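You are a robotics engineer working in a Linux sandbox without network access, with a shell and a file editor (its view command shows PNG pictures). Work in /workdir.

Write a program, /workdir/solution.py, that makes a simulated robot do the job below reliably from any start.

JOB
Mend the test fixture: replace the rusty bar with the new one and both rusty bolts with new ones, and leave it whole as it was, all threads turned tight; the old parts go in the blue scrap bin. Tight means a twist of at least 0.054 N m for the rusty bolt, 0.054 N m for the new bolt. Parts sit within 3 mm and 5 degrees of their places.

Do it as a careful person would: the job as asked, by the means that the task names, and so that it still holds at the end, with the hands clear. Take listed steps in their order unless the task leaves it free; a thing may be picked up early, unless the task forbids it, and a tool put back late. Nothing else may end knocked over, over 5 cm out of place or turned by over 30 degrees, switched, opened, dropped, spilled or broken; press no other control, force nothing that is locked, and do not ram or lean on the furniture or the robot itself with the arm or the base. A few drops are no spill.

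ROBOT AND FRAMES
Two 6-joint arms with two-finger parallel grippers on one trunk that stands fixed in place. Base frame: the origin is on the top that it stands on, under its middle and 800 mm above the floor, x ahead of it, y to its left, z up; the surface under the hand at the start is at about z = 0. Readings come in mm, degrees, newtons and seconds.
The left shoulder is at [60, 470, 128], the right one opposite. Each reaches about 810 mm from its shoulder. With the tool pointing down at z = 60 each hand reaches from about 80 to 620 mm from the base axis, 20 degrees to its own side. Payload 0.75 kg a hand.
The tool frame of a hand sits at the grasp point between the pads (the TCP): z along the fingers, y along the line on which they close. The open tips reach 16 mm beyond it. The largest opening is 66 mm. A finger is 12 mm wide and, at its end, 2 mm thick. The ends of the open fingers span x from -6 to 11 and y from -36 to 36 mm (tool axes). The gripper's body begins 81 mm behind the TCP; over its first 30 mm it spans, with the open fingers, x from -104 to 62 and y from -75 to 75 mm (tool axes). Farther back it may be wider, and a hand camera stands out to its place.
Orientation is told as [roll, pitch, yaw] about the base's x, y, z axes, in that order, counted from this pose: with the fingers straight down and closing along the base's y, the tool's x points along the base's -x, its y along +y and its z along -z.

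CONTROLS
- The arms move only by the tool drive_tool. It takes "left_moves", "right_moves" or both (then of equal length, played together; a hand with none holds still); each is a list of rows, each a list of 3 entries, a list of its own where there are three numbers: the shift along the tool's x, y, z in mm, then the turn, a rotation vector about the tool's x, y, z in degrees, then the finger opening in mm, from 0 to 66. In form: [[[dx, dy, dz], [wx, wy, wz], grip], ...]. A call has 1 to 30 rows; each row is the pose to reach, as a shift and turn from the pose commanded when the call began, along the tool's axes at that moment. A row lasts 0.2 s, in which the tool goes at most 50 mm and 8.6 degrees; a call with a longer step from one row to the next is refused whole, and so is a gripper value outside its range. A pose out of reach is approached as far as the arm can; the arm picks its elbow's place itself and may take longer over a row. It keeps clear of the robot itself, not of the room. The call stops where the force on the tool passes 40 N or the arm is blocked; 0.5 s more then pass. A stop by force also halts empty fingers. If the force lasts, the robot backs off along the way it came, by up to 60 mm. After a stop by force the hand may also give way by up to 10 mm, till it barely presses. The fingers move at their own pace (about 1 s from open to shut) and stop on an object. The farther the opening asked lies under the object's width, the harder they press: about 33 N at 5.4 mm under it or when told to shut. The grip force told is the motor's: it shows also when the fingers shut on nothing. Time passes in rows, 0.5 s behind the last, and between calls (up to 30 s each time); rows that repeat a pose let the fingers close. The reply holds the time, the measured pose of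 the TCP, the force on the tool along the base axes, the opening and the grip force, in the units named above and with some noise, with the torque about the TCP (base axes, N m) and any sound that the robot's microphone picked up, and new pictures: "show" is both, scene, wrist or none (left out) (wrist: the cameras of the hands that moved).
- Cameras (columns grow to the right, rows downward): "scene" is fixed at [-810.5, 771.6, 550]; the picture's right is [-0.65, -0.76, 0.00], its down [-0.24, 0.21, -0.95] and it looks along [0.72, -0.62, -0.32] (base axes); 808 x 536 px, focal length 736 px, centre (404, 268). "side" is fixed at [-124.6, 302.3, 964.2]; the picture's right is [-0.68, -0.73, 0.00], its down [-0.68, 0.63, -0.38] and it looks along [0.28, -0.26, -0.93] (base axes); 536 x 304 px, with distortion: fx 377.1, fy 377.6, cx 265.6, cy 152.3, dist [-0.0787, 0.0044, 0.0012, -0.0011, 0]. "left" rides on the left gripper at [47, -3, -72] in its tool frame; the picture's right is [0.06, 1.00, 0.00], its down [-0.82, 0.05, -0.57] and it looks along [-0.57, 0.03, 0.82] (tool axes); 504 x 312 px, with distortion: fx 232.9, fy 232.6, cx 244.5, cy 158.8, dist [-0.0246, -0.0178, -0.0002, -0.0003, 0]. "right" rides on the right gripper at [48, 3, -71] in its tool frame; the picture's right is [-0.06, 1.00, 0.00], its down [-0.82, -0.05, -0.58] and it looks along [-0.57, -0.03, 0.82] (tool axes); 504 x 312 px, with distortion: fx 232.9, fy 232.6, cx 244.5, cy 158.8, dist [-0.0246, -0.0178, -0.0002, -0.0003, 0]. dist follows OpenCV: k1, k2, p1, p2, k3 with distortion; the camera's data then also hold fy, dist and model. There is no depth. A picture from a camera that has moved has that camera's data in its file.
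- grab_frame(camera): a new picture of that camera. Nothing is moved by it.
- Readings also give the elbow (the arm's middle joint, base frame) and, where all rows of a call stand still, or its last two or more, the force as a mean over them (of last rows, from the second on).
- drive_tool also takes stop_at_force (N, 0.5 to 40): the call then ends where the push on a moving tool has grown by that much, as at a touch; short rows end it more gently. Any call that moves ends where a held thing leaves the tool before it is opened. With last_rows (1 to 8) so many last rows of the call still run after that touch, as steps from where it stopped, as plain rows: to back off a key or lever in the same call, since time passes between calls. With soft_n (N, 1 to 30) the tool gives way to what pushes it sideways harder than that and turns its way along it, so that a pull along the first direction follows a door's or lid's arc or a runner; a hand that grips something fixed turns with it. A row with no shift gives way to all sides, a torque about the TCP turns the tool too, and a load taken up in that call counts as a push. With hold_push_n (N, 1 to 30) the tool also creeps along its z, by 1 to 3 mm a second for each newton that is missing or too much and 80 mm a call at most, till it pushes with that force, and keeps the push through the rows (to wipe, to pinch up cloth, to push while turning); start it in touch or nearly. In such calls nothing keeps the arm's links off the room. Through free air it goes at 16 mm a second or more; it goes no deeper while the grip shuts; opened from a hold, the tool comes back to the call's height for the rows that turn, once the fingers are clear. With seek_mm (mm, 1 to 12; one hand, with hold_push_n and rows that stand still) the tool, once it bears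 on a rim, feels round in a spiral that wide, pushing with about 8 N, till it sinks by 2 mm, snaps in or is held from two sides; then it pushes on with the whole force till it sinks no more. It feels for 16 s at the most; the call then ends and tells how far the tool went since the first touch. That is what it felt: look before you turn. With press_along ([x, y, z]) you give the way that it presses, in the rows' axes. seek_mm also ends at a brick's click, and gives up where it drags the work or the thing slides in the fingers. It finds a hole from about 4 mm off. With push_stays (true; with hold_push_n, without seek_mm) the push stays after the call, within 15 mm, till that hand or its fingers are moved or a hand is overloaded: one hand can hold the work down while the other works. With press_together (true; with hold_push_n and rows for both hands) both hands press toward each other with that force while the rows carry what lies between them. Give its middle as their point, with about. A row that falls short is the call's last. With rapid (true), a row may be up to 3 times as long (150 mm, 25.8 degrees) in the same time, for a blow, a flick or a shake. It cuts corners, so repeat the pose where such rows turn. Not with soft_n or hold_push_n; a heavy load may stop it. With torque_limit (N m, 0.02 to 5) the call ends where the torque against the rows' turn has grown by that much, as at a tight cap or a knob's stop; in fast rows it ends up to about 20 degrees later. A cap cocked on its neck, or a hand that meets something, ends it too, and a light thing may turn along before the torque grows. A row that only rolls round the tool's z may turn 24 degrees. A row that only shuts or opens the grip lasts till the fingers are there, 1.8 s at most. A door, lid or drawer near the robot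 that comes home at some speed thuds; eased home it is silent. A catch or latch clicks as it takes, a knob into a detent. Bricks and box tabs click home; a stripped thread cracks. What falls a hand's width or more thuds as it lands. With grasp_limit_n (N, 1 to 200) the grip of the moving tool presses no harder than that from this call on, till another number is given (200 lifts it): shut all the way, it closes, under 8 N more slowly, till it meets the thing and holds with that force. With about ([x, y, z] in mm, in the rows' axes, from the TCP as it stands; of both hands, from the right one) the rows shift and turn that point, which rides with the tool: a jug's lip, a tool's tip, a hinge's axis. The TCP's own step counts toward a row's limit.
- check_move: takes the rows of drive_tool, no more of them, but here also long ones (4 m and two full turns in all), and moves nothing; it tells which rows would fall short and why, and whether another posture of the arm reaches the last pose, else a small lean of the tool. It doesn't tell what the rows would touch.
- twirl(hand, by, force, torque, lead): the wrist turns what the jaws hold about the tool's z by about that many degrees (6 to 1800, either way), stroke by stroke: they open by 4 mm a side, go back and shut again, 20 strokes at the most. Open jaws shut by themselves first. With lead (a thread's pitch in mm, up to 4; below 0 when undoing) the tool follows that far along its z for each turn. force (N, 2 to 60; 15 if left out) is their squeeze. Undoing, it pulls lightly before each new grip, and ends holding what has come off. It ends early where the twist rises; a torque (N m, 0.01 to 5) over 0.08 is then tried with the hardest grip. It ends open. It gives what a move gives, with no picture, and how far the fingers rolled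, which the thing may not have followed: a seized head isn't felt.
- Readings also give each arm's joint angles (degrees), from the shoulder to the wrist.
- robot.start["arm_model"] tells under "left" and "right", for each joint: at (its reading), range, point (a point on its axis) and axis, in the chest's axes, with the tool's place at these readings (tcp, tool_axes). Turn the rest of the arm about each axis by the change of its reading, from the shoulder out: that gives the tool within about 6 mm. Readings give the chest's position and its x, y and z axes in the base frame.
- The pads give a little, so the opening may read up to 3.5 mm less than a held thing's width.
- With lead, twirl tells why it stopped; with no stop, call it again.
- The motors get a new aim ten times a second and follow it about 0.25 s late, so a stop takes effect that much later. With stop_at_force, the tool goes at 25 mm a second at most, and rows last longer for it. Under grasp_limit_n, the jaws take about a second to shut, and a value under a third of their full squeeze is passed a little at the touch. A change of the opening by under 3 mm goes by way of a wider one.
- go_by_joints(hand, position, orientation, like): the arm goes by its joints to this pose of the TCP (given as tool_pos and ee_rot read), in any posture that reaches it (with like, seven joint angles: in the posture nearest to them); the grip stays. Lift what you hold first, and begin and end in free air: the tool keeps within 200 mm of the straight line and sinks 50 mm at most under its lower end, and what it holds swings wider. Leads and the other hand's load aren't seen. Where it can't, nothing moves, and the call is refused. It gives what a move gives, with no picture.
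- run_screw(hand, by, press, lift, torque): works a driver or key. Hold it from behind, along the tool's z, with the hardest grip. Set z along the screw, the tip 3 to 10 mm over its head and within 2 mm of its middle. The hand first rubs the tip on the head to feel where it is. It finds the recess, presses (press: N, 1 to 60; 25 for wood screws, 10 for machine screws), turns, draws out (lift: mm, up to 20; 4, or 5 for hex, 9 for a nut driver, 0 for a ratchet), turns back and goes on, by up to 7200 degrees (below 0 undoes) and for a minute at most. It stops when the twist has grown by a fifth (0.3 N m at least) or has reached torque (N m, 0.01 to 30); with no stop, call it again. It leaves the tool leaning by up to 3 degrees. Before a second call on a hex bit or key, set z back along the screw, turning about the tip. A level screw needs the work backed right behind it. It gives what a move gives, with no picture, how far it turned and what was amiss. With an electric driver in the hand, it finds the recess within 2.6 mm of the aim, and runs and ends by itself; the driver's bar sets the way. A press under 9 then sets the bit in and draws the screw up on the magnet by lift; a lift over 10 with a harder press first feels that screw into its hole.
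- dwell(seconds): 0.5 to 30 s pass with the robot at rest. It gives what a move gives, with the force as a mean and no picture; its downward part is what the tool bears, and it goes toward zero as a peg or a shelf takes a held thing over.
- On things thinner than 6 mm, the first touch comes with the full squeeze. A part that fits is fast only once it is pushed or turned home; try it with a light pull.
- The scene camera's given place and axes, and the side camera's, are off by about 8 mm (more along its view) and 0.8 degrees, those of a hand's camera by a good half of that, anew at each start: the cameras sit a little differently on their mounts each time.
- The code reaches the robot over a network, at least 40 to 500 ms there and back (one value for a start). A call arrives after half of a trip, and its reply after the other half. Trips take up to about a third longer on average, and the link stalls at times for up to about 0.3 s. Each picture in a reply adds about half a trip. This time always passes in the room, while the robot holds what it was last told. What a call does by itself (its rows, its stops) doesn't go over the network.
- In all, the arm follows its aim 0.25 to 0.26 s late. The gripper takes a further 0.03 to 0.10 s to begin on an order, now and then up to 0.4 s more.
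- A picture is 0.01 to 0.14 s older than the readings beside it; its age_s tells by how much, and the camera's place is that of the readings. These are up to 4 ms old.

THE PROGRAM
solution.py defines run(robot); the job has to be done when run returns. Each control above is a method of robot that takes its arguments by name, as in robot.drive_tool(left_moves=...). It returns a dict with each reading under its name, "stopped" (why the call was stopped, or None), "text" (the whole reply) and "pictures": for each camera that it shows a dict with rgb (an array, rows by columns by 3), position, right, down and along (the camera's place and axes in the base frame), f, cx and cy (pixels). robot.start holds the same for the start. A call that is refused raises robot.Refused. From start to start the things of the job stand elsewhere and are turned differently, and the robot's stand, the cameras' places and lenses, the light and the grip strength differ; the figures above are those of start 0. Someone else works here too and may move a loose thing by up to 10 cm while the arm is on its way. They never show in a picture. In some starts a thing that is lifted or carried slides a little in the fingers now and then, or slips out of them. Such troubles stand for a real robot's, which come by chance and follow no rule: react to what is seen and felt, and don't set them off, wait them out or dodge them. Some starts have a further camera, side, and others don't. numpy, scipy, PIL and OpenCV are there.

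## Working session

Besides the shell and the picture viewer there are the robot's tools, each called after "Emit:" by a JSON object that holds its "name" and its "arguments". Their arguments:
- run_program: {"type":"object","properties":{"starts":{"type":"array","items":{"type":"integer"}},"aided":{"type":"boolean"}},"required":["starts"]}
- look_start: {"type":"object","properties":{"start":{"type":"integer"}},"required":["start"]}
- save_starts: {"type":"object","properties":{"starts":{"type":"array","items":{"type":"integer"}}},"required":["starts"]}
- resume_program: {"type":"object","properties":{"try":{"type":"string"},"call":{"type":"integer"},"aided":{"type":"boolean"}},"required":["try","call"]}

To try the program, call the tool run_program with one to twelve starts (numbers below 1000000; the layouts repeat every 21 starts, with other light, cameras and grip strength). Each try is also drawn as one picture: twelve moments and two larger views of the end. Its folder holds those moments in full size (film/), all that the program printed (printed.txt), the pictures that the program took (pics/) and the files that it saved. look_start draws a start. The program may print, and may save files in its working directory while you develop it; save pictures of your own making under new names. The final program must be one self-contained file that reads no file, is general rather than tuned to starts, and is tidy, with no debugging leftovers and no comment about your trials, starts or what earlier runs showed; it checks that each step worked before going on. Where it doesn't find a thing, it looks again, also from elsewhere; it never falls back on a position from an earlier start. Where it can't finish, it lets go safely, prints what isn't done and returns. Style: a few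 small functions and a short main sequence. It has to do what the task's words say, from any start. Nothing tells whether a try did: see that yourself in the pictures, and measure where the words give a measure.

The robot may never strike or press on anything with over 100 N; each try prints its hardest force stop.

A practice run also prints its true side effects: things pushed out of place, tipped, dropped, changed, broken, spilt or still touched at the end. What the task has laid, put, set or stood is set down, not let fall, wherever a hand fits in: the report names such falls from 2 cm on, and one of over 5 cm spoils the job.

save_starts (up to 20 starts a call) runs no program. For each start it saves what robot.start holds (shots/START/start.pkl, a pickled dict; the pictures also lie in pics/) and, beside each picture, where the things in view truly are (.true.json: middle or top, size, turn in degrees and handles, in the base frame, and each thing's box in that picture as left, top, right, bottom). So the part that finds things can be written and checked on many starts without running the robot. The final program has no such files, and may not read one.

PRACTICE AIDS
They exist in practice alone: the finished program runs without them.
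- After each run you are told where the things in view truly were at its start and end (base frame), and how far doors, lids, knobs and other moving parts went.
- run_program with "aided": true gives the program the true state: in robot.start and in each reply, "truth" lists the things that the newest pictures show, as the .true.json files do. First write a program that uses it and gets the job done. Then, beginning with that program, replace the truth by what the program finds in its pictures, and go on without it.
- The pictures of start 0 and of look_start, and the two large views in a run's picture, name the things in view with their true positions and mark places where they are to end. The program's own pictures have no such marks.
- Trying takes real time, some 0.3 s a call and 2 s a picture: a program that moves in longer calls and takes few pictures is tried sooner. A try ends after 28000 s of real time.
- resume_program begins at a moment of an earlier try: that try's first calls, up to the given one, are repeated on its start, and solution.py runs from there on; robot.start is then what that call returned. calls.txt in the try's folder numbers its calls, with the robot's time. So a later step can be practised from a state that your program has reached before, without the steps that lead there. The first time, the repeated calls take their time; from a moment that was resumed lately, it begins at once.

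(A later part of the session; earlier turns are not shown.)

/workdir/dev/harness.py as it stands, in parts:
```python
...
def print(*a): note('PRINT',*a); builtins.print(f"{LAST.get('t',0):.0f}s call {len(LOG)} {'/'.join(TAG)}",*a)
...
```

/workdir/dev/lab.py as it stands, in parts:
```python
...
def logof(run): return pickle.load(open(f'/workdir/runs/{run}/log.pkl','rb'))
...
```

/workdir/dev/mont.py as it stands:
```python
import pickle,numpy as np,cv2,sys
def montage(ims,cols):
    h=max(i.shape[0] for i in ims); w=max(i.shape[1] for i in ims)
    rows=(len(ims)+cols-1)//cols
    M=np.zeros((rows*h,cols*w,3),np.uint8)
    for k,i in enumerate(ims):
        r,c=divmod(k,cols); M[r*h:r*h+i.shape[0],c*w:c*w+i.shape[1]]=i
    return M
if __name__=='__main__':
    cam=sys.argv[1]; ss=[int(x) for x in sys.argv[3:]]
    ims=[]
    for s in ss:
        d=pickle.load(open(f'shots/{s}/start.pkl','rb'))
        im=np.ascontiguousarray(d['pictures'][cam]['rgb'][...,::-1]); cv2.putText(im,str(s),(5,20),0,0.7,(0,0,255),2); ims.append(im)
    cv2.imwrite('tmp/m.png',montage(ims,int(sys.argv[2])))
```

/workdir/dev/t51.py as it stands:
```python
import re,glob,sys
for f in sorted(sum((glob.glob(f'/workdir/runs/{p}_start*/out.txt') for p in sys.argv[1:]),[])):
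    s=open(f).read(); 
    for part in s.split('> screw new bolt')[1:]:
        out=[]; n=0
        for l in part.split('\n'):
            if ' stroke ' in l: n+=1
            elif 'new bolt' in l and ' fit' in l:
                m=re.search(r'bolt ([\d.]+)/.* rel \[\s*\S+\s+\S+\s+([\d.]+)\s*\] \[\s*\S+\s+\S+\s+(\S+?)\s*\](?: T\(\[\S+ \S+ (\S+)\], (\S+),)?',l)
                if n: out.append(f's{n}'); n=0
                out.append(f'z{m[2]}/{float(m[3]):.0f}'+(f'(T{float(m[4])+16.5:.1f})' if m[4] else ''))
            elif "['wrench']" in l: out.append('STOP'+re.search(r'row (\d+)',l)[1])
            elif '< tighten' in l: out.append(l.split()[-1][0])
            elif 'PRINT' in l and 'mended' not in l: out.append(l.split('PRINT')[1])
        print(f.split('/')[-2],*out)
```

Emit:
{"name": "run_program", "arguments": {"starts": [42,43,44,47,49,50,51,53], "aided": true}}

```text
start 42: the program ran to its end; ended at 804 s after 404 calls; force stops 0; side effects: none; picture: runs/024_start42/film.png
truly, at the start (base frame, mm): new bar middle [176.0, 276.0, 13.0], turned -154.0 degrees; new bolt middle [202.0, 59.0, 20.0], turned 3.0 degrees; new bolt middle [45.0, 290.0, 20.0], turned 25.0 degrees; rusty bar middle [120.0, -20.0, 63.0], turned -90.0 degrees; rusty bolt middle [120.0, 8.0, 63.0], turned -90.0 degrees; rusty bolt middle [120.0, -48.0, 63.0], turned -90.0 degrees; blue scrap bin top [55.0, -216.0, 3.0], turned -123.0 degrees; parts bin middle [432.0, -161.0, 38.0], turned -92.0 degrees; vise release button middle [515.0, -23.0, 48.0], slid to -0.0 (shut 0.0, open 6.0); long bolt middle [555.0, 74.0, 89.0], turned -90.0 degrees; vise handle middle [564.0, -136.0, 47.0], turned to 0.0 degrees (shut 0.0, open 360.0); fixture leaflet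 middle [364.0, 201.0, 133.0], turned -86.0 degrees; vise jaw middle [564.0, 46.0, 33.0], slid to 61.6 (shut 0.0, open 97.0); test fixture middle [120.0, -20.0, 27.0], turned -90.0 degrees; test block middle [563.0, 91.0, 43.0], turned -90.0 degrees; blue scrap bin middle [55.0, -216.0, 38.0], turned -123.0 degrees
truly, at the end (base frame, mm): new bar middle [119.0, -21.0, 63.0], turned 90.0 degrees; new bolt middle [120.0, -49.0, 63.0], turned -38.0 degrees; new bolt middle [120.0, 7.0, 63.0], turned -24.0 degrees; rusty bar middle [62.0, -221.0, 16.0], turned -33.0 degrees; rusty bolt middle [35.0, -174.0, 23.0], turned -33.0 degrees; blue scrap bin top [55.0, -216.0, 3.0], turned -123.0 degrees; blue scrap bin middle [55.0, -216.0, 38.0], turned -123.0 degrees; fixture leaflet middle [364.0, 201.0, 133.0], turned -86.0 degrees; spares board middle [37.0, 173.0, 12.0], turned -88.0 degrees; test fixture middle [120.0, -21.0, 27.0], turned -90.0 degrees; parts bin middle [432.0, -161.0, 38.0], turned -92.0 degrees; test block middle [245.0, 640.0, 34.0], turned -102.0 degrees; short bolt middle [390.0, 642.0, 70.0], turned -82.0 degrees; pin rack middle [222.0, -685.0, 11.0], turned -90.0 degrees; parts bin middle [364.0, -640.0, 38.0], turned -90.0 degrees
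truly, parts that move: vise release button slides from 0 (shut) to 6 (open) mm: -0 at the start, -0 to -0 on the way, -0 at the end; vise handle turns from 0 (shut) to 360 (open) degrees: 0 at the start, 0 to 0 on the way, 0 at the end; vise jaw slides from 0 (shut) to 97 (open) mm: 61.6 at the start, 61.6 to 61.6 on the way, 61.6 at the end
804s call 404  The fixture is mended.

start 43: the program ran to its end; ended at 830 s after 382 calls; force stops 0; side effects: none; picture: runs/024_start43/film.png
truly, at the start (base frame, mm): new bar middle [43.0, 230.0, 21.0], turned -67.0 degrees; new bolt middle [218.0, 219.0, 20.0], turned 158.0 degrees; new bolt middle [197.0, 131.0, 20.0], turned -139.0 degrees; rusty bar middle [120.0, 30.0, 63.0], turned -90.0 degrees; rusty bolt middle [120.0, 58.0, 63.0], turned -90.0 degrees; rusty bolt middle [120.0, 2.0, 63.0], turned -90.0 degrees; blue scrap bin top [169.0, -165.0, 3.0], turned -73.0 degrees; parts bin middle [365.0, -590.0, 38.0], turned -90.0 degrees; medium bolt middle [383.0, -558.0, 7.0], turned -112.0 degrees; short bolt middle [371.0, -580.0, 14.0], turned -139.0 degrees; short bolt middle [375.0, -578.0, 8.0], turned -123.0 degrees; medium bolt middle [352.0, -576.0, 8.0], turned -8.0 degrees; medium bolt middle [383.0, -584.0, 7.0], turned -124.0 degrees; pin rack middle [222.0, -635.0, 11.0], turned -90.0 degrees; fixture leaflet middle [368.0, 180.0, 133.0], turned -91.0 degrees; short bolt middle [390.0, 692.0, 70.0], turned -82.0 degrees
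truly, at the end (base frame, mm): new bar middle [121.0, 29.0, 63.0], turned -92.0 degrees; new bolt middle [121.0, 57.0, 63.0], turned 97.0 degrees; new bolt middle [120.0, 1.0, 63.0], turned 109.0 degrees; rusty bar middle [179.0, -167.0, 16.0], turned -164.0 degrees; rusty bolt middle [141.0, -203.0, 23.0], turned -163.0 degrees; rusty bolt middle [127.0, -153.0, 23.0], turned 16.0 degrees; blue scrap bin top [170.0, -166.0, 3.0], turned -74.0 degrees; spares board middle [73.0, 242.0, 12.0], turned -67.0 degrees; blue scrap bin middle [169.0, -166.0, 38.0], turned -74.0 degrees; fixture leaflet middle [368.0, 180.0, 133.0], turned -91.0 degrees; test fixture middle [121.0, 29.0, 27.0], turned -90.0 degrees; pin rack middle [222.0, -635.0, 11.0], turned -90.0 degrees; medium bolt middle [383.0, -558.0, 7.0], turned -112.0 degrees; medium bolt middle [352.0, -576.0, 8.0], turned -8.0 degrees; parts bin middle [365.0, -590.0, 38.0], turned -90.0 degrees; short bolt middle [371.0, -580.0, 14.0], turned -139.0 degrees
truly, parts that move: vise release button slides from 0 (shut) to 6 (open) mm: -0 at the start, -0 to -0 on the way, -0 at the end; vise handle turns from 0 (shut) to 360 (open) degrees: 0 at the start, 0 to 0 on the way, 0 at the end; vise jaw slides from 0 (shut) to 97 (open) mm: 61.6 at the start, 61.6 to 61.6 on the way, 61.6 at the end
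830s call 382  The fixture is mended.

start 44: the program ran to its end; ended at 802 s after 414 calls; force stops 0; side effects: none; picture: runs/024_start44/film.png
truly, at the start (base frame, mm): new bar middle [84.0, 161.0, 21.0], turned -178.0 degrees; new bolt middle [214.0, 214.0, 20.0], turned -151.0 degrees; new bolt middle [224.0, -138.0, 20.0], turned 163.0 degrees; rusty bar middle [120.0, -70.0, 63.0], turned -90.0 degrees; rusty bolt middle [120.0, -42.0, 63.0], turned -90.0 degrees; rusty bolt middle [120.0, -98.0, 63.0], turned -90.0 degrees; blue scrap bin top [57.0, -293.0, 3.0], turned -104.0 degrees; fixture leaflet middle [377.0, 142.0, 133.0], turned -94.0 degrees; long bolt middle [555.0, 24.0, 89.0], turned -90.0 degrees; vise release button middle [515.0, -73.0, 48.0], slid to -0.0 (shut 0.0, open 6.0); parts bin middle [432.0, -211.0, 38.0], turned -92.0 degrees; test block middle [563.0, 41.0, 43.0], turned -90.0 degrees; vise jaw middle [564.0, -4.0, 33.0], slid to 61.6 (shut 0.0, open 97.0); spares board middle [130.0, 112.0, 12.0], turned -101.0 degrees; test fixture middle [120.0, -70.0, 27.0], turned -90.0 degrees; vise handle middle [564.0, -186.0, 47.0], turned to 0.0 degrees (shut 0.0, open 360.0)
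truly, at the end (base frame, mm): new bar middle [120.0, -70.0, 63.0], turned 90.0 degrees; new bolt middle [120.0, -98.0, 63.0], turned 145.0 degrees; new bolt middle [120.0, -42.0, 63.0], turned 160.0 degrees; rusty bar middle [66.0, -298.0, 16.0], turned -14.0 degrees; rusty bolt middle [15.0, -308.0, 23.0], turned 166.0 degrees; rusty bolt middle [26.0, -259.0, 23.0], turned -14.0 degrees; blue scrap bin top [57.0, -293.0, 3.0], turned -104.0 degrees; blue scrap bin middle [57.0, -293.0, 38.0], turned -104.0 degrees; spares board middle [130.0, 112.0, 12.0], turned -101.0 degrees; fixture leaflet middle [377.0, 142.0, 133.0], turned -94.0 degrees; test fixture middle [120.0, -70.0, 27.0], turned -90.0 degrees; test block middle [245.0, 590.0, 34.0], turned -102.0 degrees; parts bin middle [432.0, -211.0, 38.0], turned -92.0 degrees; short bolt middle [390.0, 592.0, 70.0], turned -82.0 degrees; test block middle [395.0, 610.0, 34.0], turned -82.0 degrees
truly, parts that move: vise release button slides from 0 (shut) to 6 (open) mm: -0 at the start, -0 to -0 on the way, -0 at the end; vise jaw slides from 0 (shut) to 97 (open) mm: 61.6 at the start, 61.6 to 61.6 on the way, 61.6 at the end; vise handle turns from 0 (shut) to 360 (open) degrees: 0 at the start, 0 to 0 on the way, 0 at the end; bench scale tare button slides from 0 (shut) to 2 (open) mm: -0 at the start, -0 to -0 on the way, -0 at the end
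802s call 414  The fixture is mended.

start 47: the program ran to its end; ended at 812 s after 398 calls; force stops 0; side effects: none; picture: runs/024_start47/film.png
truly, at the start (base frame, mm): new bar middle [223.0, 52.0, 13.0], turned -83.0 degrees; new bolt middle [231.0, 140.0, 20.0], turned 88.0 degrees; new bolt middle [219.0, 186.0, 20.0], turned -162.0 degrees; rusty bar middle [120.0, -20.0, 63.0], turned -90.0 degrees; rusty bolt middle [120.0, 8.0, 63.0], turned -90.0 degrees; rusty bolt middle [120.0, -48.0, 63.0], turned -90.0 degrees; blue scrap bin top [137.0, -220.0, 3.0], turned -64.0 degrees; fixture leaflet middle [371.0, 136.0, 133.0], turned -86.0 degrees; long bolt middle [555.0, 74.0, 89.0], turned -90.0 degrees; spares board middle [113.0, 229.0, 12.0], turned -86.0 degrees; parts bin middle [432.0, -161.0, 38.0], turned -92.0 degrees; test fixture middle [120.0, -20.0, 27.0], turned -90.0 degrees; blue scrap bin middle [136.0, -220.0, 38.0], turned -64.0 degrees; test block middle [563.0, 91.0, 43.0], turned -90.0 degrees; vise release button middle [515.0, -23.0, 48.0], slid to -0.0 (shut 0.0, open 6.0); vise jaw middle [564.0, 46.0, 33.0], slid to 61.6 (shut 0.0, open 97.0)
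truly, at the end (base frame, mm): new bar middle [120.0, -20.0, 63.0], turned -91.0 degrees; new bolt middle [120.0, 8.0, 63.0], turned 42.0 degrees; new bolt middle [120.0, -48.0, 63.0], turned 162.0 degrees; rusty bar middle [142.0, -215.0, 16.0], turned -154.0 degrees; rusty bolt middle [112.0, -258.0, 23.0], turned -155.0 degrees; rusty bolt middle [88.0, -211.0, 23.0], turned -153.0 degrees; blue scrap bin top [136.0, -220.0, 3.0], turned -64.0 degrees; blue scrap bin middle [136.0, -220.0, 38.0], turned -64.0 degrees; spares board middle [113.0, 229.0, 12.0], turned -86.0 degrees; fixture leaflet middle [371.0, 136.0, 133.0], turned -86.0 degrees; test fixture middle [120.0, -20.0, 27.0], turned -90.0 degrees; parts bin middle [432.0, -161.0, 38.0], turned -92.0 degrees; test block middle [245.0, 640.0, 34.0], turned -102.0 degrees; short bolt middle [390.0, 642.0, 70.0], turned -82.0 degrees; pin rack middle [222.0, -685.0, 11.0], turned -90.0 degrees; parts bin middle [364.0, -640.0, 38.0], turned -90.0 degrees
truly, parts that move: vise release button slides from 0 (shut) to 6 (open) mm: -0 at the start, -0 to -0 on the way, -0 at the end; vise jaw slides from 0 (shut) to 97 (open) mm: 61.6 at the start, 61.6 to 61.6 on the way, 61.6 at the end; vise handle turns from 0 (shut) to 360 (open) degrees: 0 at the start, 0 to 0 on the way, 0 at the end
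812s call 398  The fixture is mended.

start 49: the program ran to its end; ended at 1026 s after 491 calls; force stops 0; side effects: none; picture: runs/024_start49/film.png
truly, at the start (base frame, mm): new bar middle [168.0, 305.0, 17.0], turned 89.0 degrees; new bolt middle [22.0, 237.0, 20.0], turned -108.0 degrees; new bolt middle [32.0, 294.0, 20.0], turned 10.0 degrees; rusty bar middle [120.0, 30.0, 63.0], turned -90.0 degrees; rusty bolt middle [120.0, 58.0, 63.0], turned -90.0 degrees; rusty bolt middle [120.0, 2.0, 63.0], turned -90.0 degrees; blue scrap bin top [177.0, -176.0, 3.0], turned -102.0 degrees; fixture leaflet middle [315.0, 269.0, 133.0], turned -90.0 degrees; parts bin middle [365.0, -590.0, 38.0], turned -90.0 degrees; medium bolt middle [383.0, -558.0, 7.0], turned -112.0 degrees; short bolt middle [371.0, -580.0, 14.0], turned -139.0 degrees; short bolt middle [375.0, -578.0, 8.0], turned -123.0 degrees; medium bolt middle [383.0, -584.0, 7.0], turned -124.0 degrees; medium bolt middle [352.0, -576.0, 8.0], turned -8.0 degrees; pin rack middle [222.0, -635.0, 11.0], turned -90.0 degrees; spares board middle [100.0, 230.0, 12.0], turned -90.0 degrees
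truly, at the end (base frame, mm): new bar middle [119.0, 29.0, 63.0], turned 90.0 degrees; new bolt middle [119.0, 1.0, 63.0], turned -144.0 degrees; new bolt middle [118.0, 57.0, 63.0], turned -136.0 degrees; rusty bar middle [186.0, -180.0, 16.0], turned 168.0 degrees; rusty bolt middle [135.0, -195.0, 23.0], turned 168.0 degrees; rusty bolt middle [146.0, -146.0, 23.0], turned 168.0 degrees; blue scrap bin top [177.0, -176.0, 3.0], turned -102.0 degrees; fixture leaflet middle [329.0, 267.0, 133.0], turned -91.0 degrees; spares board middle [100.0, 230.0, 12.0], turned -90.0 degrees; blue scrap bin middle [176.0, -176.0, 38.0], turned -102.0 degrees; test fixture middle [119.0, 29.0, 27.0], turned -89.0 degrees; pin rack middle [222.0, -635.0, 11.0], turned -90.0 degrees; medium bolt middle [383.0, -558.0, 7.0], turned -112.0 degrees; medium bolt middle [352.0, -576.0, 8.0], turned -8.0 degrees; parts bin middle [365.0, -590.0, 38.0], turned -90.0 degrees; parts bin middle [432.0, -111.0, 38.0], turned -92.0 degrees
truly, parts that move: vise release button slides from 0 (shut) to 6 (open) mm: -0 at the start, -0 to -0 on the way, -0 at the end; vise handle turns from 0 (shut) to 360 (open) degrees: 0 at the start, 0 to 0 on the way, 0 at the end; vise jaw slides from 0 (shut) to 97 (open) mm: 61.6 at the start, 61.6 to 61.6 on the way, 61.6 at the end
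555s call 262  Trouble: out of reach.
576s call 274  Trouble: out of reach.
643s call 306  Trouble: out of reach.
1026s call 491  The fixture is mended.

start 50: the program ran to its end; ended at 866 s after 435 calls; force stops 0; side effects: none; picture: runs/024_start50/film.png
truly, at the start (base frame, mm): new bar middle [26.0, 252.0, 13.0], turned 120.0 degrees; new bolt middle [25.0, 90.0, 20.0], turned 30.0 degrees; new bolt middle [211.0, 24.0, 20.0], turned -147.0 degrees; rusty bar middle [120.0, -70.0, 63.0], turned -90.0 degrees; rusty bolt middle [120.0, -42.0, 63.0], turned -90.0 degrees; rusty bolt middle [120.0, -98.0, 63.0], turned -90.0 degrees; blue scrap bin top [142.0, -258.0, 3.0], turned -106.0 degrees; fixture leaflet middle [353.0, 89.0, 133.0], turned -86.0 degrees; parts bin middle [432.0, -211.0, 38.0], turned -92.0 degrees; test block middle [563.0, 41.0, 43.0], turned -90.0 degrees; blue scrap bin middle [141.0, -258.0, 38.0], turned -106.0 degrees; vise handle middle [564.0, -186.0, 47.0], turned to 0.0 degrees (shut 0.0, open 360.0); spares board middle [110.0, 122.0, 12.0], turned -90.0 degrees; test fixture middle [120.0, -70.0, 27.0], turned -90.0 degrees
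truly, at the end (base frame, mm): new bar middle [120.0, -71.0, 63.0], turned 89.0 degrees; new bolt middle [120.0, -42.0, 63.0], turned -15.0 degrees; new bolt middle [120.0, -98.0, 63.0], turned 162.0 degrees; rusty bar middle [150.0, -260.0, 16.0], turned 165.0 degrees; rusty bolt middle [97.0, -272.0, 23.0], turned 164.0 degrees; rusty bolt middle [111.0, -223.0, 23.0], turned 165.0 degrees; blue scrap bin top [142.0, -258.0, 3.0], turned -106.0 degrees; blue scrap bin middle [141.0, -258.0, 38.0], turned -106.0 degrees; spares board middle [110.0, 122.0, 12.0], turned -90.0 degrees; fixture leaflet middle [353.0, 89.0, 133.0], turned -86.0 degrees; test fixture middle [120.0, -70.0, 27.0], turned -90.0 degrees; test block middle [245.0, 590.0, 34.0], turned -102.0 degrees; parts bin middle [432.0, -211.0, 38.0], turned -92.0 degrees; test block middle [395.0, 610.0, 34.0], turned -82.0 degrees
truly, parts that move: vise handle turns from 0 (shut) to 360 (open) degrees: 0 at the start, 0 to 0 on the way, 0 at the end; vise release button slides from 0 (shut) to 6 (open) mm: -0 at the start, -0 to -0 on the way, -0 at the end
392s call 190  Trouble: the new bar is not where it was seen.
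866s call 435  The fixture is mended.

start 51: the program ran to its end; ended at 961 s after 435 calls; force stops 0; side effects: none; picture: runs/024_start51/film.png
truly, at the start (base frame, mm): new bar middle [205.0, 29.0, 13.0], turned 79.0 degrees; new bolt middle [170.0, 147.0, 20.0], turned 173.0 degrees; new bolt middle [215.0, 318.0, 20.0], turned 112.0 degrees; rusty bar middle [120.0, 30.0, 63.0], turned -90.0 degrees; rusty bolt middle [120.0, 58.0, 63.0], turned -90.0 degrees; rusty bolt middle [120.0, 2.0, 63.0], turned -90.0 degrees; blue scrap bin top [78.0, -203.0, 3.0], turned -70.0 degrees; fixture leaflet middle [369.0, 205.0, 133.0], turned -86.0 degrees; parts bin middle [432.0, -111.0, 38.0], turned -92.0 degrees; test fixture middle [120.0, 30.0, 27.0], turned -90.0 degrees; vise release button middle [516.0, 27.0, 48.0], slid to -0.0 (shut 0.0, open 6.0); long bolt middle [555.0, 124.0, 89.0], turned -90.0 degrees; vise handle middle [564.0, -86.0, 47.0], turned to 0.0 degrees (shut 0.0, open 360.0); blue scrap bin middle [77.0, -203.0, 38.0], turned -70.0 degrees; vise jaw middle [564.0, 96.0, 33.0], slid to 61.6 (shut 0.0, open 97.0); test block middle [563.0, 141.0, 43.0], turned -90.0 degrees
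truly, at the end (base frame, mm): new bar middle [119.0, 29.0, 63.0], turned 90.0 degrees; new bolt middle [120.0, 1.0, 63.0], turned 117.0 degrees; new bolt middle [120.0, 57.0, 63.0], turned 42.0 degrees; rusty bar middle [85.0, -202.0, 16.0], turned -160.0 degrees; rusty bolt middle [50.0, -239.0, 23.0], turned -160.0 degrees; rusty bolt middle [33.0, -192.0, 23.0], turned 20.0 degrees; blue scrap bin top [78.0, -203.0, 3.0], turned -70.0 degrees; blue scrap bin middle [77.0, -203.0, 38.0], turned -70.0 degrees; spares board middle [51.0, 221.0, 12.0], turned -74.0 degrees; fixture leaflet middle [369.0, 205.0, 133.0], turned -86.0 degrees; test fixture middle [120.0, 29.0, 27.0], turned -90.0 degrees; pin rack middle [222.0, -635.0, 11.0], turned -90.0 degrees; parts bin middle [364.0, -590.0, 38.0], turned -90.0 degrees; parts bin middle [432.0, -111.0, 38.0], turned -92.0 degrees; test block middle [245.0, 690.0, 34.0], turned -102.0 degrees
truly, parts that move: vise release button slides from 0 (shut) to 6 (open) mm: -0 at the start, -0 to -0 on the way, -0 at the end; vise handle turns from 0 (shut) to 360 (open) degrees: 0 at the start, 0 to 0 on the way, 0 at the end; vise jaw slides from 0 (shut) to 97 (open) mm: 61.6 at the start, 61.6 to 61.6 on the way, 61.6 at the end
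435s call 183  Trouble: the new bar is not where it was seen.
961s call 435  The fixture is mended.

start 53: the program ran to its end; ended at 951 s after 422 calls; force stops 0; side effects: none; picture: runs/024_start53/film.png
truly, at the start (base frame, mm): new bar middle [81.0, 203.0, 21.0], turned -178.0 degrees; new bolt middle [203.0, -38.0, 20.0], turned -89.0 degrees; new bolt middle [78.0, 51.0, 20.0], turned -33.0 degrees; rusty bar middle [120.0, -70.0, 63.0], turned -90.0 degrees; rusty bolt middle [120.0, -42.0, 63.0], turned -90.0 degrees; rusty bolt middle [120.0, -98.0, 63.0], turned -90.0 degrees; blue scrap bin top [66.0, -257.0, 3.0], turned -81.0 degrees; fixture leaflet middle [371.0, 161.0, 133.0], turned -95.0 degrees; test fixture middle [120.0, -70.0, 27.0], turned -90.0 degrees; long bolt middle [555.0, 24.0, 89.0], turned -90.0 degrees; spares board middle [131.0, 155.0, 12.0], turned -73.0 degrees; vise release button middle [515.0, -73.0, 48.0], slid to -0.0 (shut 0.0, open 6.0); parts bin middle [432.0, -211.0, 38.0], turned -92.0 degrees; test block middle [563.0, 41.0, 43.0], turned -90.0 degrees; vise jaw middle [564.0, -4.0, 33.0], slid to 61.6 (shut 0.0, open 97.0); blue scrap bin middle [65.0, -257.0, 38.0], turned -81.0 degrees
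truly, at the end (base frame, mm): new bar middle [120.0, -71.0, 63.0], turned 89.0 degrees; new bolt middle [120.0, -98.0, 63.0], turned -159.0 degrees; new bolt middle [121.0, -42.0, 63.0], turned -57.0 degrees; rusty bar middle [75.0, -259.0, 16.0], turned -171.0 degrees; rusty bolt middle [34.0, -291.0, 23.0], turned -171.0 degrees; rusty bolt middle [24.0, -240.0, 23.0], turned -171.0 degrees; blue scrap bin top [66.0, -257.0, 3.0], turned -81.0 degrees; blue scrap bin middle [65.0, -257.0, 38.0], turned -81.0 degrees; spares board middle [131.0, 155.0, 12.0], turned -73.0 degrees; fixture leaflet middle [371.0, 161.0, 133.0], turned -95.0 degrees; test fixture middle [120.0, -70.0, 27.0], turned -90.0 degrees; test block middle [245.0, 590.0, 34.0], turned -102.0 degrees; parts bin middle [432.0, -211.0, 38.0], turned -92.0 degrees; short bolt middle [390.0, 592.0, 70.0], turned -82.0 degrees; test block middle [395.0, 610.0, 34.0], turned -82.0 degrees
truly, parts that move: vise release button slides from 0 (shut) to 6 (open) mm: -0 at the start, -0 to -0 on the way, -0 at the end; vise jaw slides from 0 (shut) to 97 (open) mm: 61.6 at the start, 61.6 to 61.6 on the way, 61.6 at the end; vise handle turns from 0 (shut) to 360 (open) degrees: 0 at the start, 0 to 0 on the way, 0 at the end
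950s call 422  The fixture is mended.
```

```bash
cd /workdir; cat > dev/moved.py <<'E'
from lab import *
for run in sys.argv[1:]:
    st,L=logof(run); seq={}
    for i,(n,tag,k,o) in enumerate(L):
        for t in o.get('truth',[]) or []:
            if t['name'] in('blue scrap bin','fixture leaflet','spares board','test fixture') and 'centre' in t:
                v=(int(t['centre'][0]),int(t['centre'][1]),int(t['yaw'])); s=seq.setdefault(t['name'],[])
                if not s or s[-1][2]!=v: s.append((i,tag.split('/')[-1],v))
    for n,s in seq.items():
        if len(s)>1: print(run,n,str(s).replace("'",""))
E
cd dev; python moved.py $(cd ../runs; ls -d 02[34]_*); cd ..; sed -n '/> fit_bar/,/> screw/p' runs/024_start49/out.txt | grep -v "settle\|fit.* test fix" | cut -c1-200 | head -100
```

```text
023_start33 blue scrap bin [(0, survey, (171, -307, -97)), (167, set_down, (171, -308, -97))]
024_start42 test fixture [(0, survey, (120, -20, -90)), (275, stroke, (120, -21, -90))]
024_start43 blue scrap bin [(0, survey, (168, -165, -73)), (177, set_down, (169, -166, -74))]
024_start43 test fixture [(1, survey, (120, 30, -90)), (361, stroke, (121, 29, -90))]
024_start49 fixture leaflet [(0, survey, (315, 269, -90)), (210, pick, (329, 267, -91))]
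024_start49 test fixture [(1, survey, (120, 30, -90)), (133, stroke, (119, 29, -89))]
024_start51 test fixture [(0, survey, (120, 30, -90)), (412, stroke, (120, 29, -90))]
 432.7  200 > fit_bar new bar
 432.7  200 > pick new bar
 432.7  200     plan left -91 22 
 444.2  205     fit32 new bar 0.76/137/1.8 d [-0.6 -0.9  4.4] at [167.6 304.8  15.6] -1 21.2 T([168.0, 305.0, 17.0], 89.0, 22)
 444.2  205     plan left -91 21 
 450.5  209     fit33 new bar 0.80/137/0.9 d [-0.5  0.  -1.5] at [167.6 305.5  16.5] -1 21.1 T([168.0, 305.0, 17.0], 89.0, 22)
 454.0  211 > take left new bar 35
 457.5  213     go [ 0.1  0.5 -2.6  0.2 -0.1  0.2] F [ 1.5  0.1 -3.9] Tz 0.03 op 25.5
 457.5  213 > lay_bar new bar
 465.0  217     fit34 new bar 0.82/123/1.7 d [-0.1 -1.8  1.8] at [158.9  49.5  90.9] 1 8.4 rel [ 5.1 -0.1 15. ] -0.3 T([159.0, 49.0, 88.0], 91.0, 8)
 473.2  221     go [-0.5 -2.6  5.9 -0.5  0.   0.1] F [ 0.1 -1.8  6.8] Tz 0.04 op 25.5
 474.8  222     go [-1.1 -0.3 -0.4 -0.1  0.1  0.1] F [-0.5  1.1 -2.5] Tz 0.06 op 25.5
 477.4  223     go [-7.6 -3.  -0.7 -0.1  0.4 -0.4] F [ -0.5 -10.5  -0.8] Tz 0.0 op 25.5
 480.7  224     go [-3.1 -1.9  1.5 -0.2  0.2 -0.2] F [ 0.1 -4.6  0.7] Tz -0.02 op 25.5
 484.1  226     go [ 1.4  0.5  1.  -0.1 -0.2  0. ] F [-1.4  0.5 -2.8] Tz 0.03 op 39.3
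 484.1  226 > inspect left
 487.7  229     fit37 new bar 0.84/135/2.3 d [ 0.1 -0.  -3.7] at [118.6  31.9  66. ] 0 1.0 rel [-0.   2.1 66. ] [ 1.   0.3 -0.1] T([119.0, 30.0, 63.0], 91.0, 0)
 487.7  229 > inspect right
 497.2  232     fit39 new bar 0.88/135/4.7 d [-0.2 -3.2  1.5] at [118.8  30.   62.9] 1 0.4 rel [ 0.1  0.4 62.9] [-0.4  0.  -0.1] T([119.0, 30.0, 63.0], 91.0, 0)
 497.2  232     foot [ 0.1  0.3 -0.1] [ 0.2 -0.3  0.2 -0.4] [([119.0, 30.0, 63.0], 91.0, 0)] [([119.0, 29.0, 27.0], -89.0, 0)]
 497.2  232 > insert new bolt -28
 497.2  232 > pick new bolt
 497.2  232     plan left -82 25 
 509.6  236     fit40 new bolt 0.86/46/2.1 d [ 0.7 -1.4  4.7] at [ 22.3 235.   36.3] 44 0.1 T([22.0, 237.0, 20.0], -108.0, 0)
 509.6  236     plan left -76 25 
 516.1  240     fit41 new bolt 0.91/45/1.4 d [ 0.   0.2 -1.3] at [ 21.1 234.9  37.2] 42 0.2 T([22.0, 237.0, 20.0], -108.0, 0)
 519.7  242 > take left new bolt 35
 523.0  244     go [-0.7 -0.8  0.8 -0.2 -0.   0.2] F [-0.3 -0.4  0.6] Tz 0.09 op 15.7
 523.0  245     fit42 new bolt 0.92/35/0.9 d [-0.2  1.   0.5] at [ 19.8 233.5  73.5] 42 0.6 rel [ 3.  -0.1 11.8] 25.4 T([20.0, 236.0, 56.0], -108.0, 1)
 530.6  249     fit43 new bolt 0.89/31/0.6 d [-0.   0.  -0.3] at [119.7   2.4 131.2] 30 0.1 rel [ 3.2 -0.1 11.5] 25.5 T([121.0, 5.0, 111.0], -119.0, 1)
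 530.6  249     fit45 new bar 0.88/50/0.1 d [-0.1  0.1  0.1] at [118.7  29.6  63. ] 0 0.0 rel [-0.  -0.1 63. ] [ 0.  -0.   0.1] T([119.0, 30.0, 63.0], 91.0, 0)
 530.6  249 > find_hole new bolt
 532.9  251     fit46 new bolt 0.90/31/0.3 d [-0. -0. -0.] at [119.8   2.2 120.6] 30 0.3 rel [ 3.2 -0.1 11.5] 25.3 T([121.0, 3.0, 104.0], -119.0, 1)
 532.9  251     fit48 new bar 0.76/46/0.3 d [-0.  0.  0.] at [118.6  29.8  63. ] 0 0.0 rel [-0.1 -0.1 63. ] [-0.  -0.   0.2] T([119.0, 30.0, 63.0], 91.0, 0)
 541.8  256     go [-1.1 -0.7  0.2 -0.  -0.   0.1] F [ 0.1 -2.1 -1.9] Tz 0.0 op 15.7
 544.0  257     go [-0.3 -0.6 -0.6 -0.1 -0.2 -0.1] F [ 0.3 -2.5  0.1] Tz 0.02 op 15.7
 546.9  259     go [-0.2 -1.  -0.3 -0.3 -0.1 -0.2] F [-0.7 -6.1  1.3] Tz -0.04 op 28.8
 546.9  259 > insert new bolt 28
 546.9  259 > pick new bolt
 546.9  259     plan left -142 25 
 554.9  262   ! ['pick'] ["left hand out of reach, approached as far as the arm can: row 2 (row 2: the arm would meet the robot's body; short by 4.0 mm and 0.0 degrees)"]
 554.9  262     go [ 1.1 -0.1  6.4  0.  -0.2 -0.1] F [0.5 1.4 2.6] Tz -0.08 op 65.8
 554.9  262 PRINT Trouble: out of reach.
 554.9  262 > withdraw
 558.0  264     go [-0.1 -0.7 -2.1 -0.   0.3 -0.1] F [ 0.2 -0.5 -1.2] Tz 0.0 op 65.8
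 558.9  265 > insert new bolt 28
 558.9  265 > pick new bolt
 558.9  265     plan left -142 25 
 564.4  268     fit49 new bolt 0.72/38/0.6 d [ 1.4 -1.2 -0.1] at [ 33.8 294.7  37.3] 41 0.0 T([32.0, 294.0, 20.0], 10.0, 0)
 564.4  268     plan left -79 25 
 572.6  272     fit50 new bolt 0.87/45/1.2 d [-0.3 -1.2  2. ] at [ 33.  292.7  36.5] 40 0.1 T([32.0, 294.0, 20.0], 10.0, 0)
 575.6  274   ! ['pick'] ["left hand out of reach, approached as far as the arm can: row 3 (row 3: the arm would meet the robot's body; short by 4.0 mm and 0.0 degrees)"]
 575.6  274     go [-1.2 -0.4  4.  -0.   0.2  0.3] F [-0.7  0.3  3.4] Tz 0.11 op 32.9
 575.6  274 PRINT Trouble: out of reach.
 575.6  274 > withdraw
 580.1  276     go [-0.4 -1.5  1.5 -0.6  0.3 -0.1] F [-1.4  0.1 -1.2] Tz -0.06 op 39.1
 581.1  277 > survey
 590.9  284     go [-2.  -1.7  3.  -0.1 -0.3 -0. ] F [-0.3  1.6 -2.2] Tz 0.02 op 65.8
 593.2  287     fixture 0.67 0.33 0.69* 0.34 0.69 0.62* 0.55* 0.45 0.46 at [116.8  35.1  -0. ] 1 0.0 T([119.0, 29.0, 27.0], -89.0, 0) [-0.1 -1.2  0.4  0.9  0.9  0.4]
 616.9  298     fixture 0.67* 0.04 0.65 0.05 0.70* 0.71 0.71* 0.73* 0.53* at [123.2  32.9  -0. ] 1 0.0 T([119.0, 29.0, 27.0], -89.0, 0) [ 0.2 -0.2  0.2 -2.1 -0.4 -5. ]
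 616.9  298 > insert new bolt 28
 616.9  298 > pick new bolt
 616.9  298     plan left -139 25 
 636.2  302     fit69 new bolt 0.75/38/1.0 d [-0.2 -3.2 -1. ] at [ 36.5 294.5  35.8] 38 0.3 T([32.0, 294.0, 20.0], 10.0, 0)
 636.2  302     plan left -142 25 
 639.6  304     fit70 new bolt 0.91/43/1.4 d [-1.9  1.7  0.9] at [ 34.5 294.9  36.4] 41 0.4 T([32.0, 294.0, 20.0], 10.0, 0)
 642.7  306   ! ['pick'] ["left hand out of reach, approached as far as the arm can: row 3 (row 3: the arm would meet the robot's body; short by 9.0 mm and 1.0 degrees)"]
 642.7  306     go [ 1.7 -0.7  8.6 -0.4 -0.2 -0.9] F [1.6 0.2 4.3] Tz -0.1 op 32.6
 642.7  306 PRINT Trouble: out of reach.
 642.7  306 > withdraw
 646.8  308     go [-0.4 -1.5 -0.1  0.   0.2  0.1] F [ 0.4  0.3 -2.3] Tz 0.03 op 38.9
 647.8  309 > survey
 660.7  319     fixture 0.69 0.24 0.85* 0.36 0.86 0.63* 0.63* 0.58* 0.50 at [126.3  32.2  -0. ] 1 0.0 T([119.0, 29.0, 27.0], -89.0, 0) [-0.7 -0.2 -0.4  0.7  0.6  0.4]
 684.4  330     fixture 0.73 0.31 0.80* 0.29 0.80 0.73* 0.66* 0.67* 0.65* at [123.   29.5  -0. ] 1 0.0 T([119.0, 29.0, 27.0], -89.0, 0) [ 0.1 -0.4  0.9 -1.8 -0.4 -4.9]
 684.4  330 > insert new bolt 28
 684.4  330 > pick new bolt
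 684.4  330     plan left -20 25 
 700.8  334     fit89 new bolt 0.55/47/1.2 d [-3.3  1.8 -2. ] at [ 33.8 293.4  37.5] 40 0.4 T([32.0, 294.0, 20.0], 10.0, 0)
 700.8  334     plan left -20 25 
 707.3  338     fit90 new bolt 0.85/46/1.3 d [ 0.5 -0.9  2.3] at [ 34.3 292.2  36.8] 40 0.3 T([32.0, 294.0, 20.0], 10.0, 0)
 711.0  340 > take left new bolt 35
 714.5  342     go [ 0.6 -0.5 -0.9  0.2  0.1 -0.2] F [-1.  -0.5 -3. ] Tz -0.01 op 15.7
 714.5  343     fit91 new bolt 0.79/34/0.5 d [-0.  -0.1  0.1] at [ 35.  292.   70.6] 39 0.5 rel [ 3.5 -0.  10.3] 24.9 T([33.0, 294.0, 54.0], 10.0, 0)
 722.9  347     fit92 new bolt 0.87/29/1.9 d [-0.1 -0.1  0.4] at [121.5  58.2 128. ] -30 1.2 rel [ 3.4 -0.1 10.6] 25.9 T([121.0, 60.0, 112.0], -60.0, 0)
 722.9  347     fit94 new bar 0.84/83/0.3 d [-0. -0. -0.] at [122.5  29.7  63. ] 1 0.0 rel [-0.  0. 63.] [-0.  -0.   0.2] T([119.0, 30.0, 63.0], 91.0, 0)
 722.9  347 > find_hole new bolt
 725.2  349     fit95 new bolt 0.92/33/1.1 d [-0.   0.  -0.2] at [121.7  57.5 122. ] -30 0.2 rel [ 3.5 -0.1 10.5] 25.9 T([119.0, 58.0, 104.0], -60.0, 1)
 725.2  349     fit97 new bar 0.77/75/0.2 d [0. 0. 0.] at [122.4  29.4  63. ] 1 0.0 rel [ 0. -0. 63.] [-0.  -0.   0.2] T([119.0, 30.0, 63.0], 91.0, 0)
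 734.3  354     go [ 0.3 -0.1  2.  -0.2 -0.   0.1] F [ 0.5 -1.4  0. ] Tz -0.01 op 15.7
 736.9  355     go [-1.1  0.   0.7  0.1 -0.1 -0.3] F [-1.8  2.  -1.9] Tz -0.04 op 15.7
 739.8  357     go [ 0.7 -1.1  1.1  0.1 -0.   0. ] F [-0.2 -0.1  0.5] Tz -0.02 op 28.9
 739.8  357 > screw new bolt
```

```bash
cd /workdir && for s in 50 51; do grep -h "located new bar\|poor.*new bar\|plan " runs/024_start$s/out.txt | cut -c1-150; done; python dev/t51.py 024
```

```text
  38.8   22     located new bar at [ 21.5 254.   13. ] 30 0.0 T([26.0, 252.0, 13.0], 120.0, 0)
 349.2  165     plan right 90 0 
 383.4  185     plan left -60 12 
 392.4  190     poor32 new bar 0.10/132/2.8
 428.8  214     located new bar at [113.  285.5  13. ] 27 3.0 T([106.0, 281.0, 13.0], 116.0, 0)
 428.8  214     plan left -63 15 
 446.9  218     plan left -63 14 
 495.2  244     plan left -60 25 
 506.2  248     plan left -58 25 
 535.9  268     plan left -60 25 
 546.8  274     plan left -60 25 
  45.8   22     located new bar at [212.   33.5  13. ] -12 5.0 T([205.0, 29.0, 13.0], 79.0, 0)
 388.7  159     plan right 90 0 
 427.1  179     plan right 79 13 
 435.3  183     poor32 new bar 0.31/136/2.0
 483.2  208     located new bar at [224.   84.5  13. ] -12 0.0 T([215.0, 80.0, 13.0], 79.0, 0)
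 483.2  208     plan right 78 25 
 498.4  211     plan right 78 26 
 553.9  238     plan left -45 25 
 561.3  241     plan left -41 25 
 595.9  261     plan left -30 25 
 604.5  265     plan left -38 25 
024_start42 z86.6/26(T86.5) STOP5 z86.9/5(T86.5) F s11 z80./-8(T79.5) STOP3 z80.2/-6(T79.5) T
024_start42 z84.3/7(T86.5) F s10 z80.5/17(T79.5) STOP3 z80.2/5(T79.5) F s1 z80./2(T79.5) STOP3 z80.2/4(T79.5) T
024_start43 z85.6/-30(T86.5) F s10 z78.2/21(T79.5) STOP3 z78.6/21(T79.5) T
024_start43 z87.3/10(T86.5) F s10 z80.6/7(T79.5) STOP3 z80.9/7(T79.5) T
024_start44 z86.3/29(T86.5) F s1 z85.8/17(T85.5) F s9 z79./-5(T79.5) STOP3 z79.2/-3(T79.5) T
024_start44 z83.6/18(T86.5) F s7 z82.5/17(T81.5) F s3 z79.4/12(T79.5) STOP3 z80./10(T79.5) T
024_start47 z86.1/-28(T86.5) STOP8 z86.2/-6(T86.5) F s10 z79.9/12(T79.5) STOP3 z80.9/14(T79.5) T
024_start47 z86.8/-3(T86.5) F s10 z81./9(T79.5) STOP3 z81.5/11(T79.5) T
024_start49 z86.5/20(T86.5) F s10 z79./8(T79.5) STOP3 z79.3/7(T79.5) T
024_start49 z88.7/-30(T86.5) F s10 z80.4/14(T79.5) STOP3 z80.9/13(T79.5) T
024_start50 z87./27(T86.5) STOP8 z86.8/-14(T86.5) F s10 z79.2/12(T79.5) STOP3 z79.3/13(T79.5) T
024_start50 z87.1/33(T86.5) STOP9 z87.2/-4(T86.5) F s2 z86.5/-7(T85.5) F s8 z80.2/18(T79.5) STOP3 z79.9/16(T79.5) T
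024_start51 z86.4/-17(T86.5) STOP11 z85.9/-6(T86.5) F s11 z79.2/26(T79.5) STOP3 z79.2/25(T79.5) T
024_start51 z86.9/-3(T86.5) F s11 z80.7/11(T79.5) STOP2 z81.3/11(T79.5) T
024_start53 z85.9/25(T86.5) STOP8 z86.3/-4(T86.5) F s11 z79.1/-3(T79.5) STOP3 z78.6/-9(T79.5) T
024_start53 z87.4/-24(T86.5) F s10 z80.9/-24(T79.5) STOP3 z82.3/-3(T79.5) F s1 z81.7/-26(T79.5) STOP3 z82./-7(T79.5) F s1 z80.2/-25(T79.5) STOP3 z80.7/-23(T79.5) T
```

```bash
cd /workdir && ls src dev runs | head -150 && wc -l src/*
```

```text
dev:
arm0.py
base.py
crop.py
dry.py
e1.py
e10.py
e11.py
e2.py
e3.py
e4.py
e5.py
e6.py
e7.py
e8.py
e9.py
ed.py
fit0.py
fv.py
harness.py
lab.py
lib.py
mk.py
mont.py
moved.py
mp.py
sel.py
summ.py
t1.py
t10.py
t11.py
t12.py
t13.py
t14.py
t15.py
t16.py
t17.py
t18.py
t19.py
t2.py
t20.py
t21.py
t22.py
t23.py
t24.py
t25.py
t26.py
t27.py
t28.py
t29.py
t3.py
t30.py
t31.py
t32.py
t33.py
t34.py
t35.py
t36.py
t37.py
t38.py
t39.py
t4.py
t40.py
t41.py
t42.py
t43.py
t44.py
t45.py
t46.py
t47.py
t48.py
t49.py
t5.py
t50.py
t51.py
t6.py
t7.py
t8.py
t9.py
undef.py
vis0.py

runs:
002_start1
004_start0
005_start0
005_start13
005_start2
005_start3
005_start4
005_start6
006_start0
007_start0
008_start0
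009_start0
010_start0
011_start0
012_start0
013_start0
014_start1
014_start2
014_start3
014_start4
015_start10
015_start11
015_start12
015_start13
015_start5
015_start6
015_start7
015_start8
015_start9
016_start14
016_start15
016_start16
016_start17
017_start17
018_start24
018_start34
018_start35
018_start37
019_start37
020_start37
021_start37
022_start18
023_start25
023_start27
023_start33
023_start55
024_start42
024_start43
024_start44
024_start47
024_start49
024_start50
024_start51
024_start53

src:
a_geom.py
b_models.py
c_view.py
d_belief.py
e_arm.py
f_plan.py
g_bench.py
g_find.py
h_job.py
i_bolts.py
j_main.py
  154 src/a_geom.py
   52 src/b_models.py
  157 src/c_view.py
   83 src/d_belief.py
  198 src/e_arm.py
   90 src/f_plan.py
  123 src/g_bench.py
  111 src/g_find.py
  228 src/h_job.py
  160 src/i_bolts.py
   54 src/j_main.py
 1410 total
```

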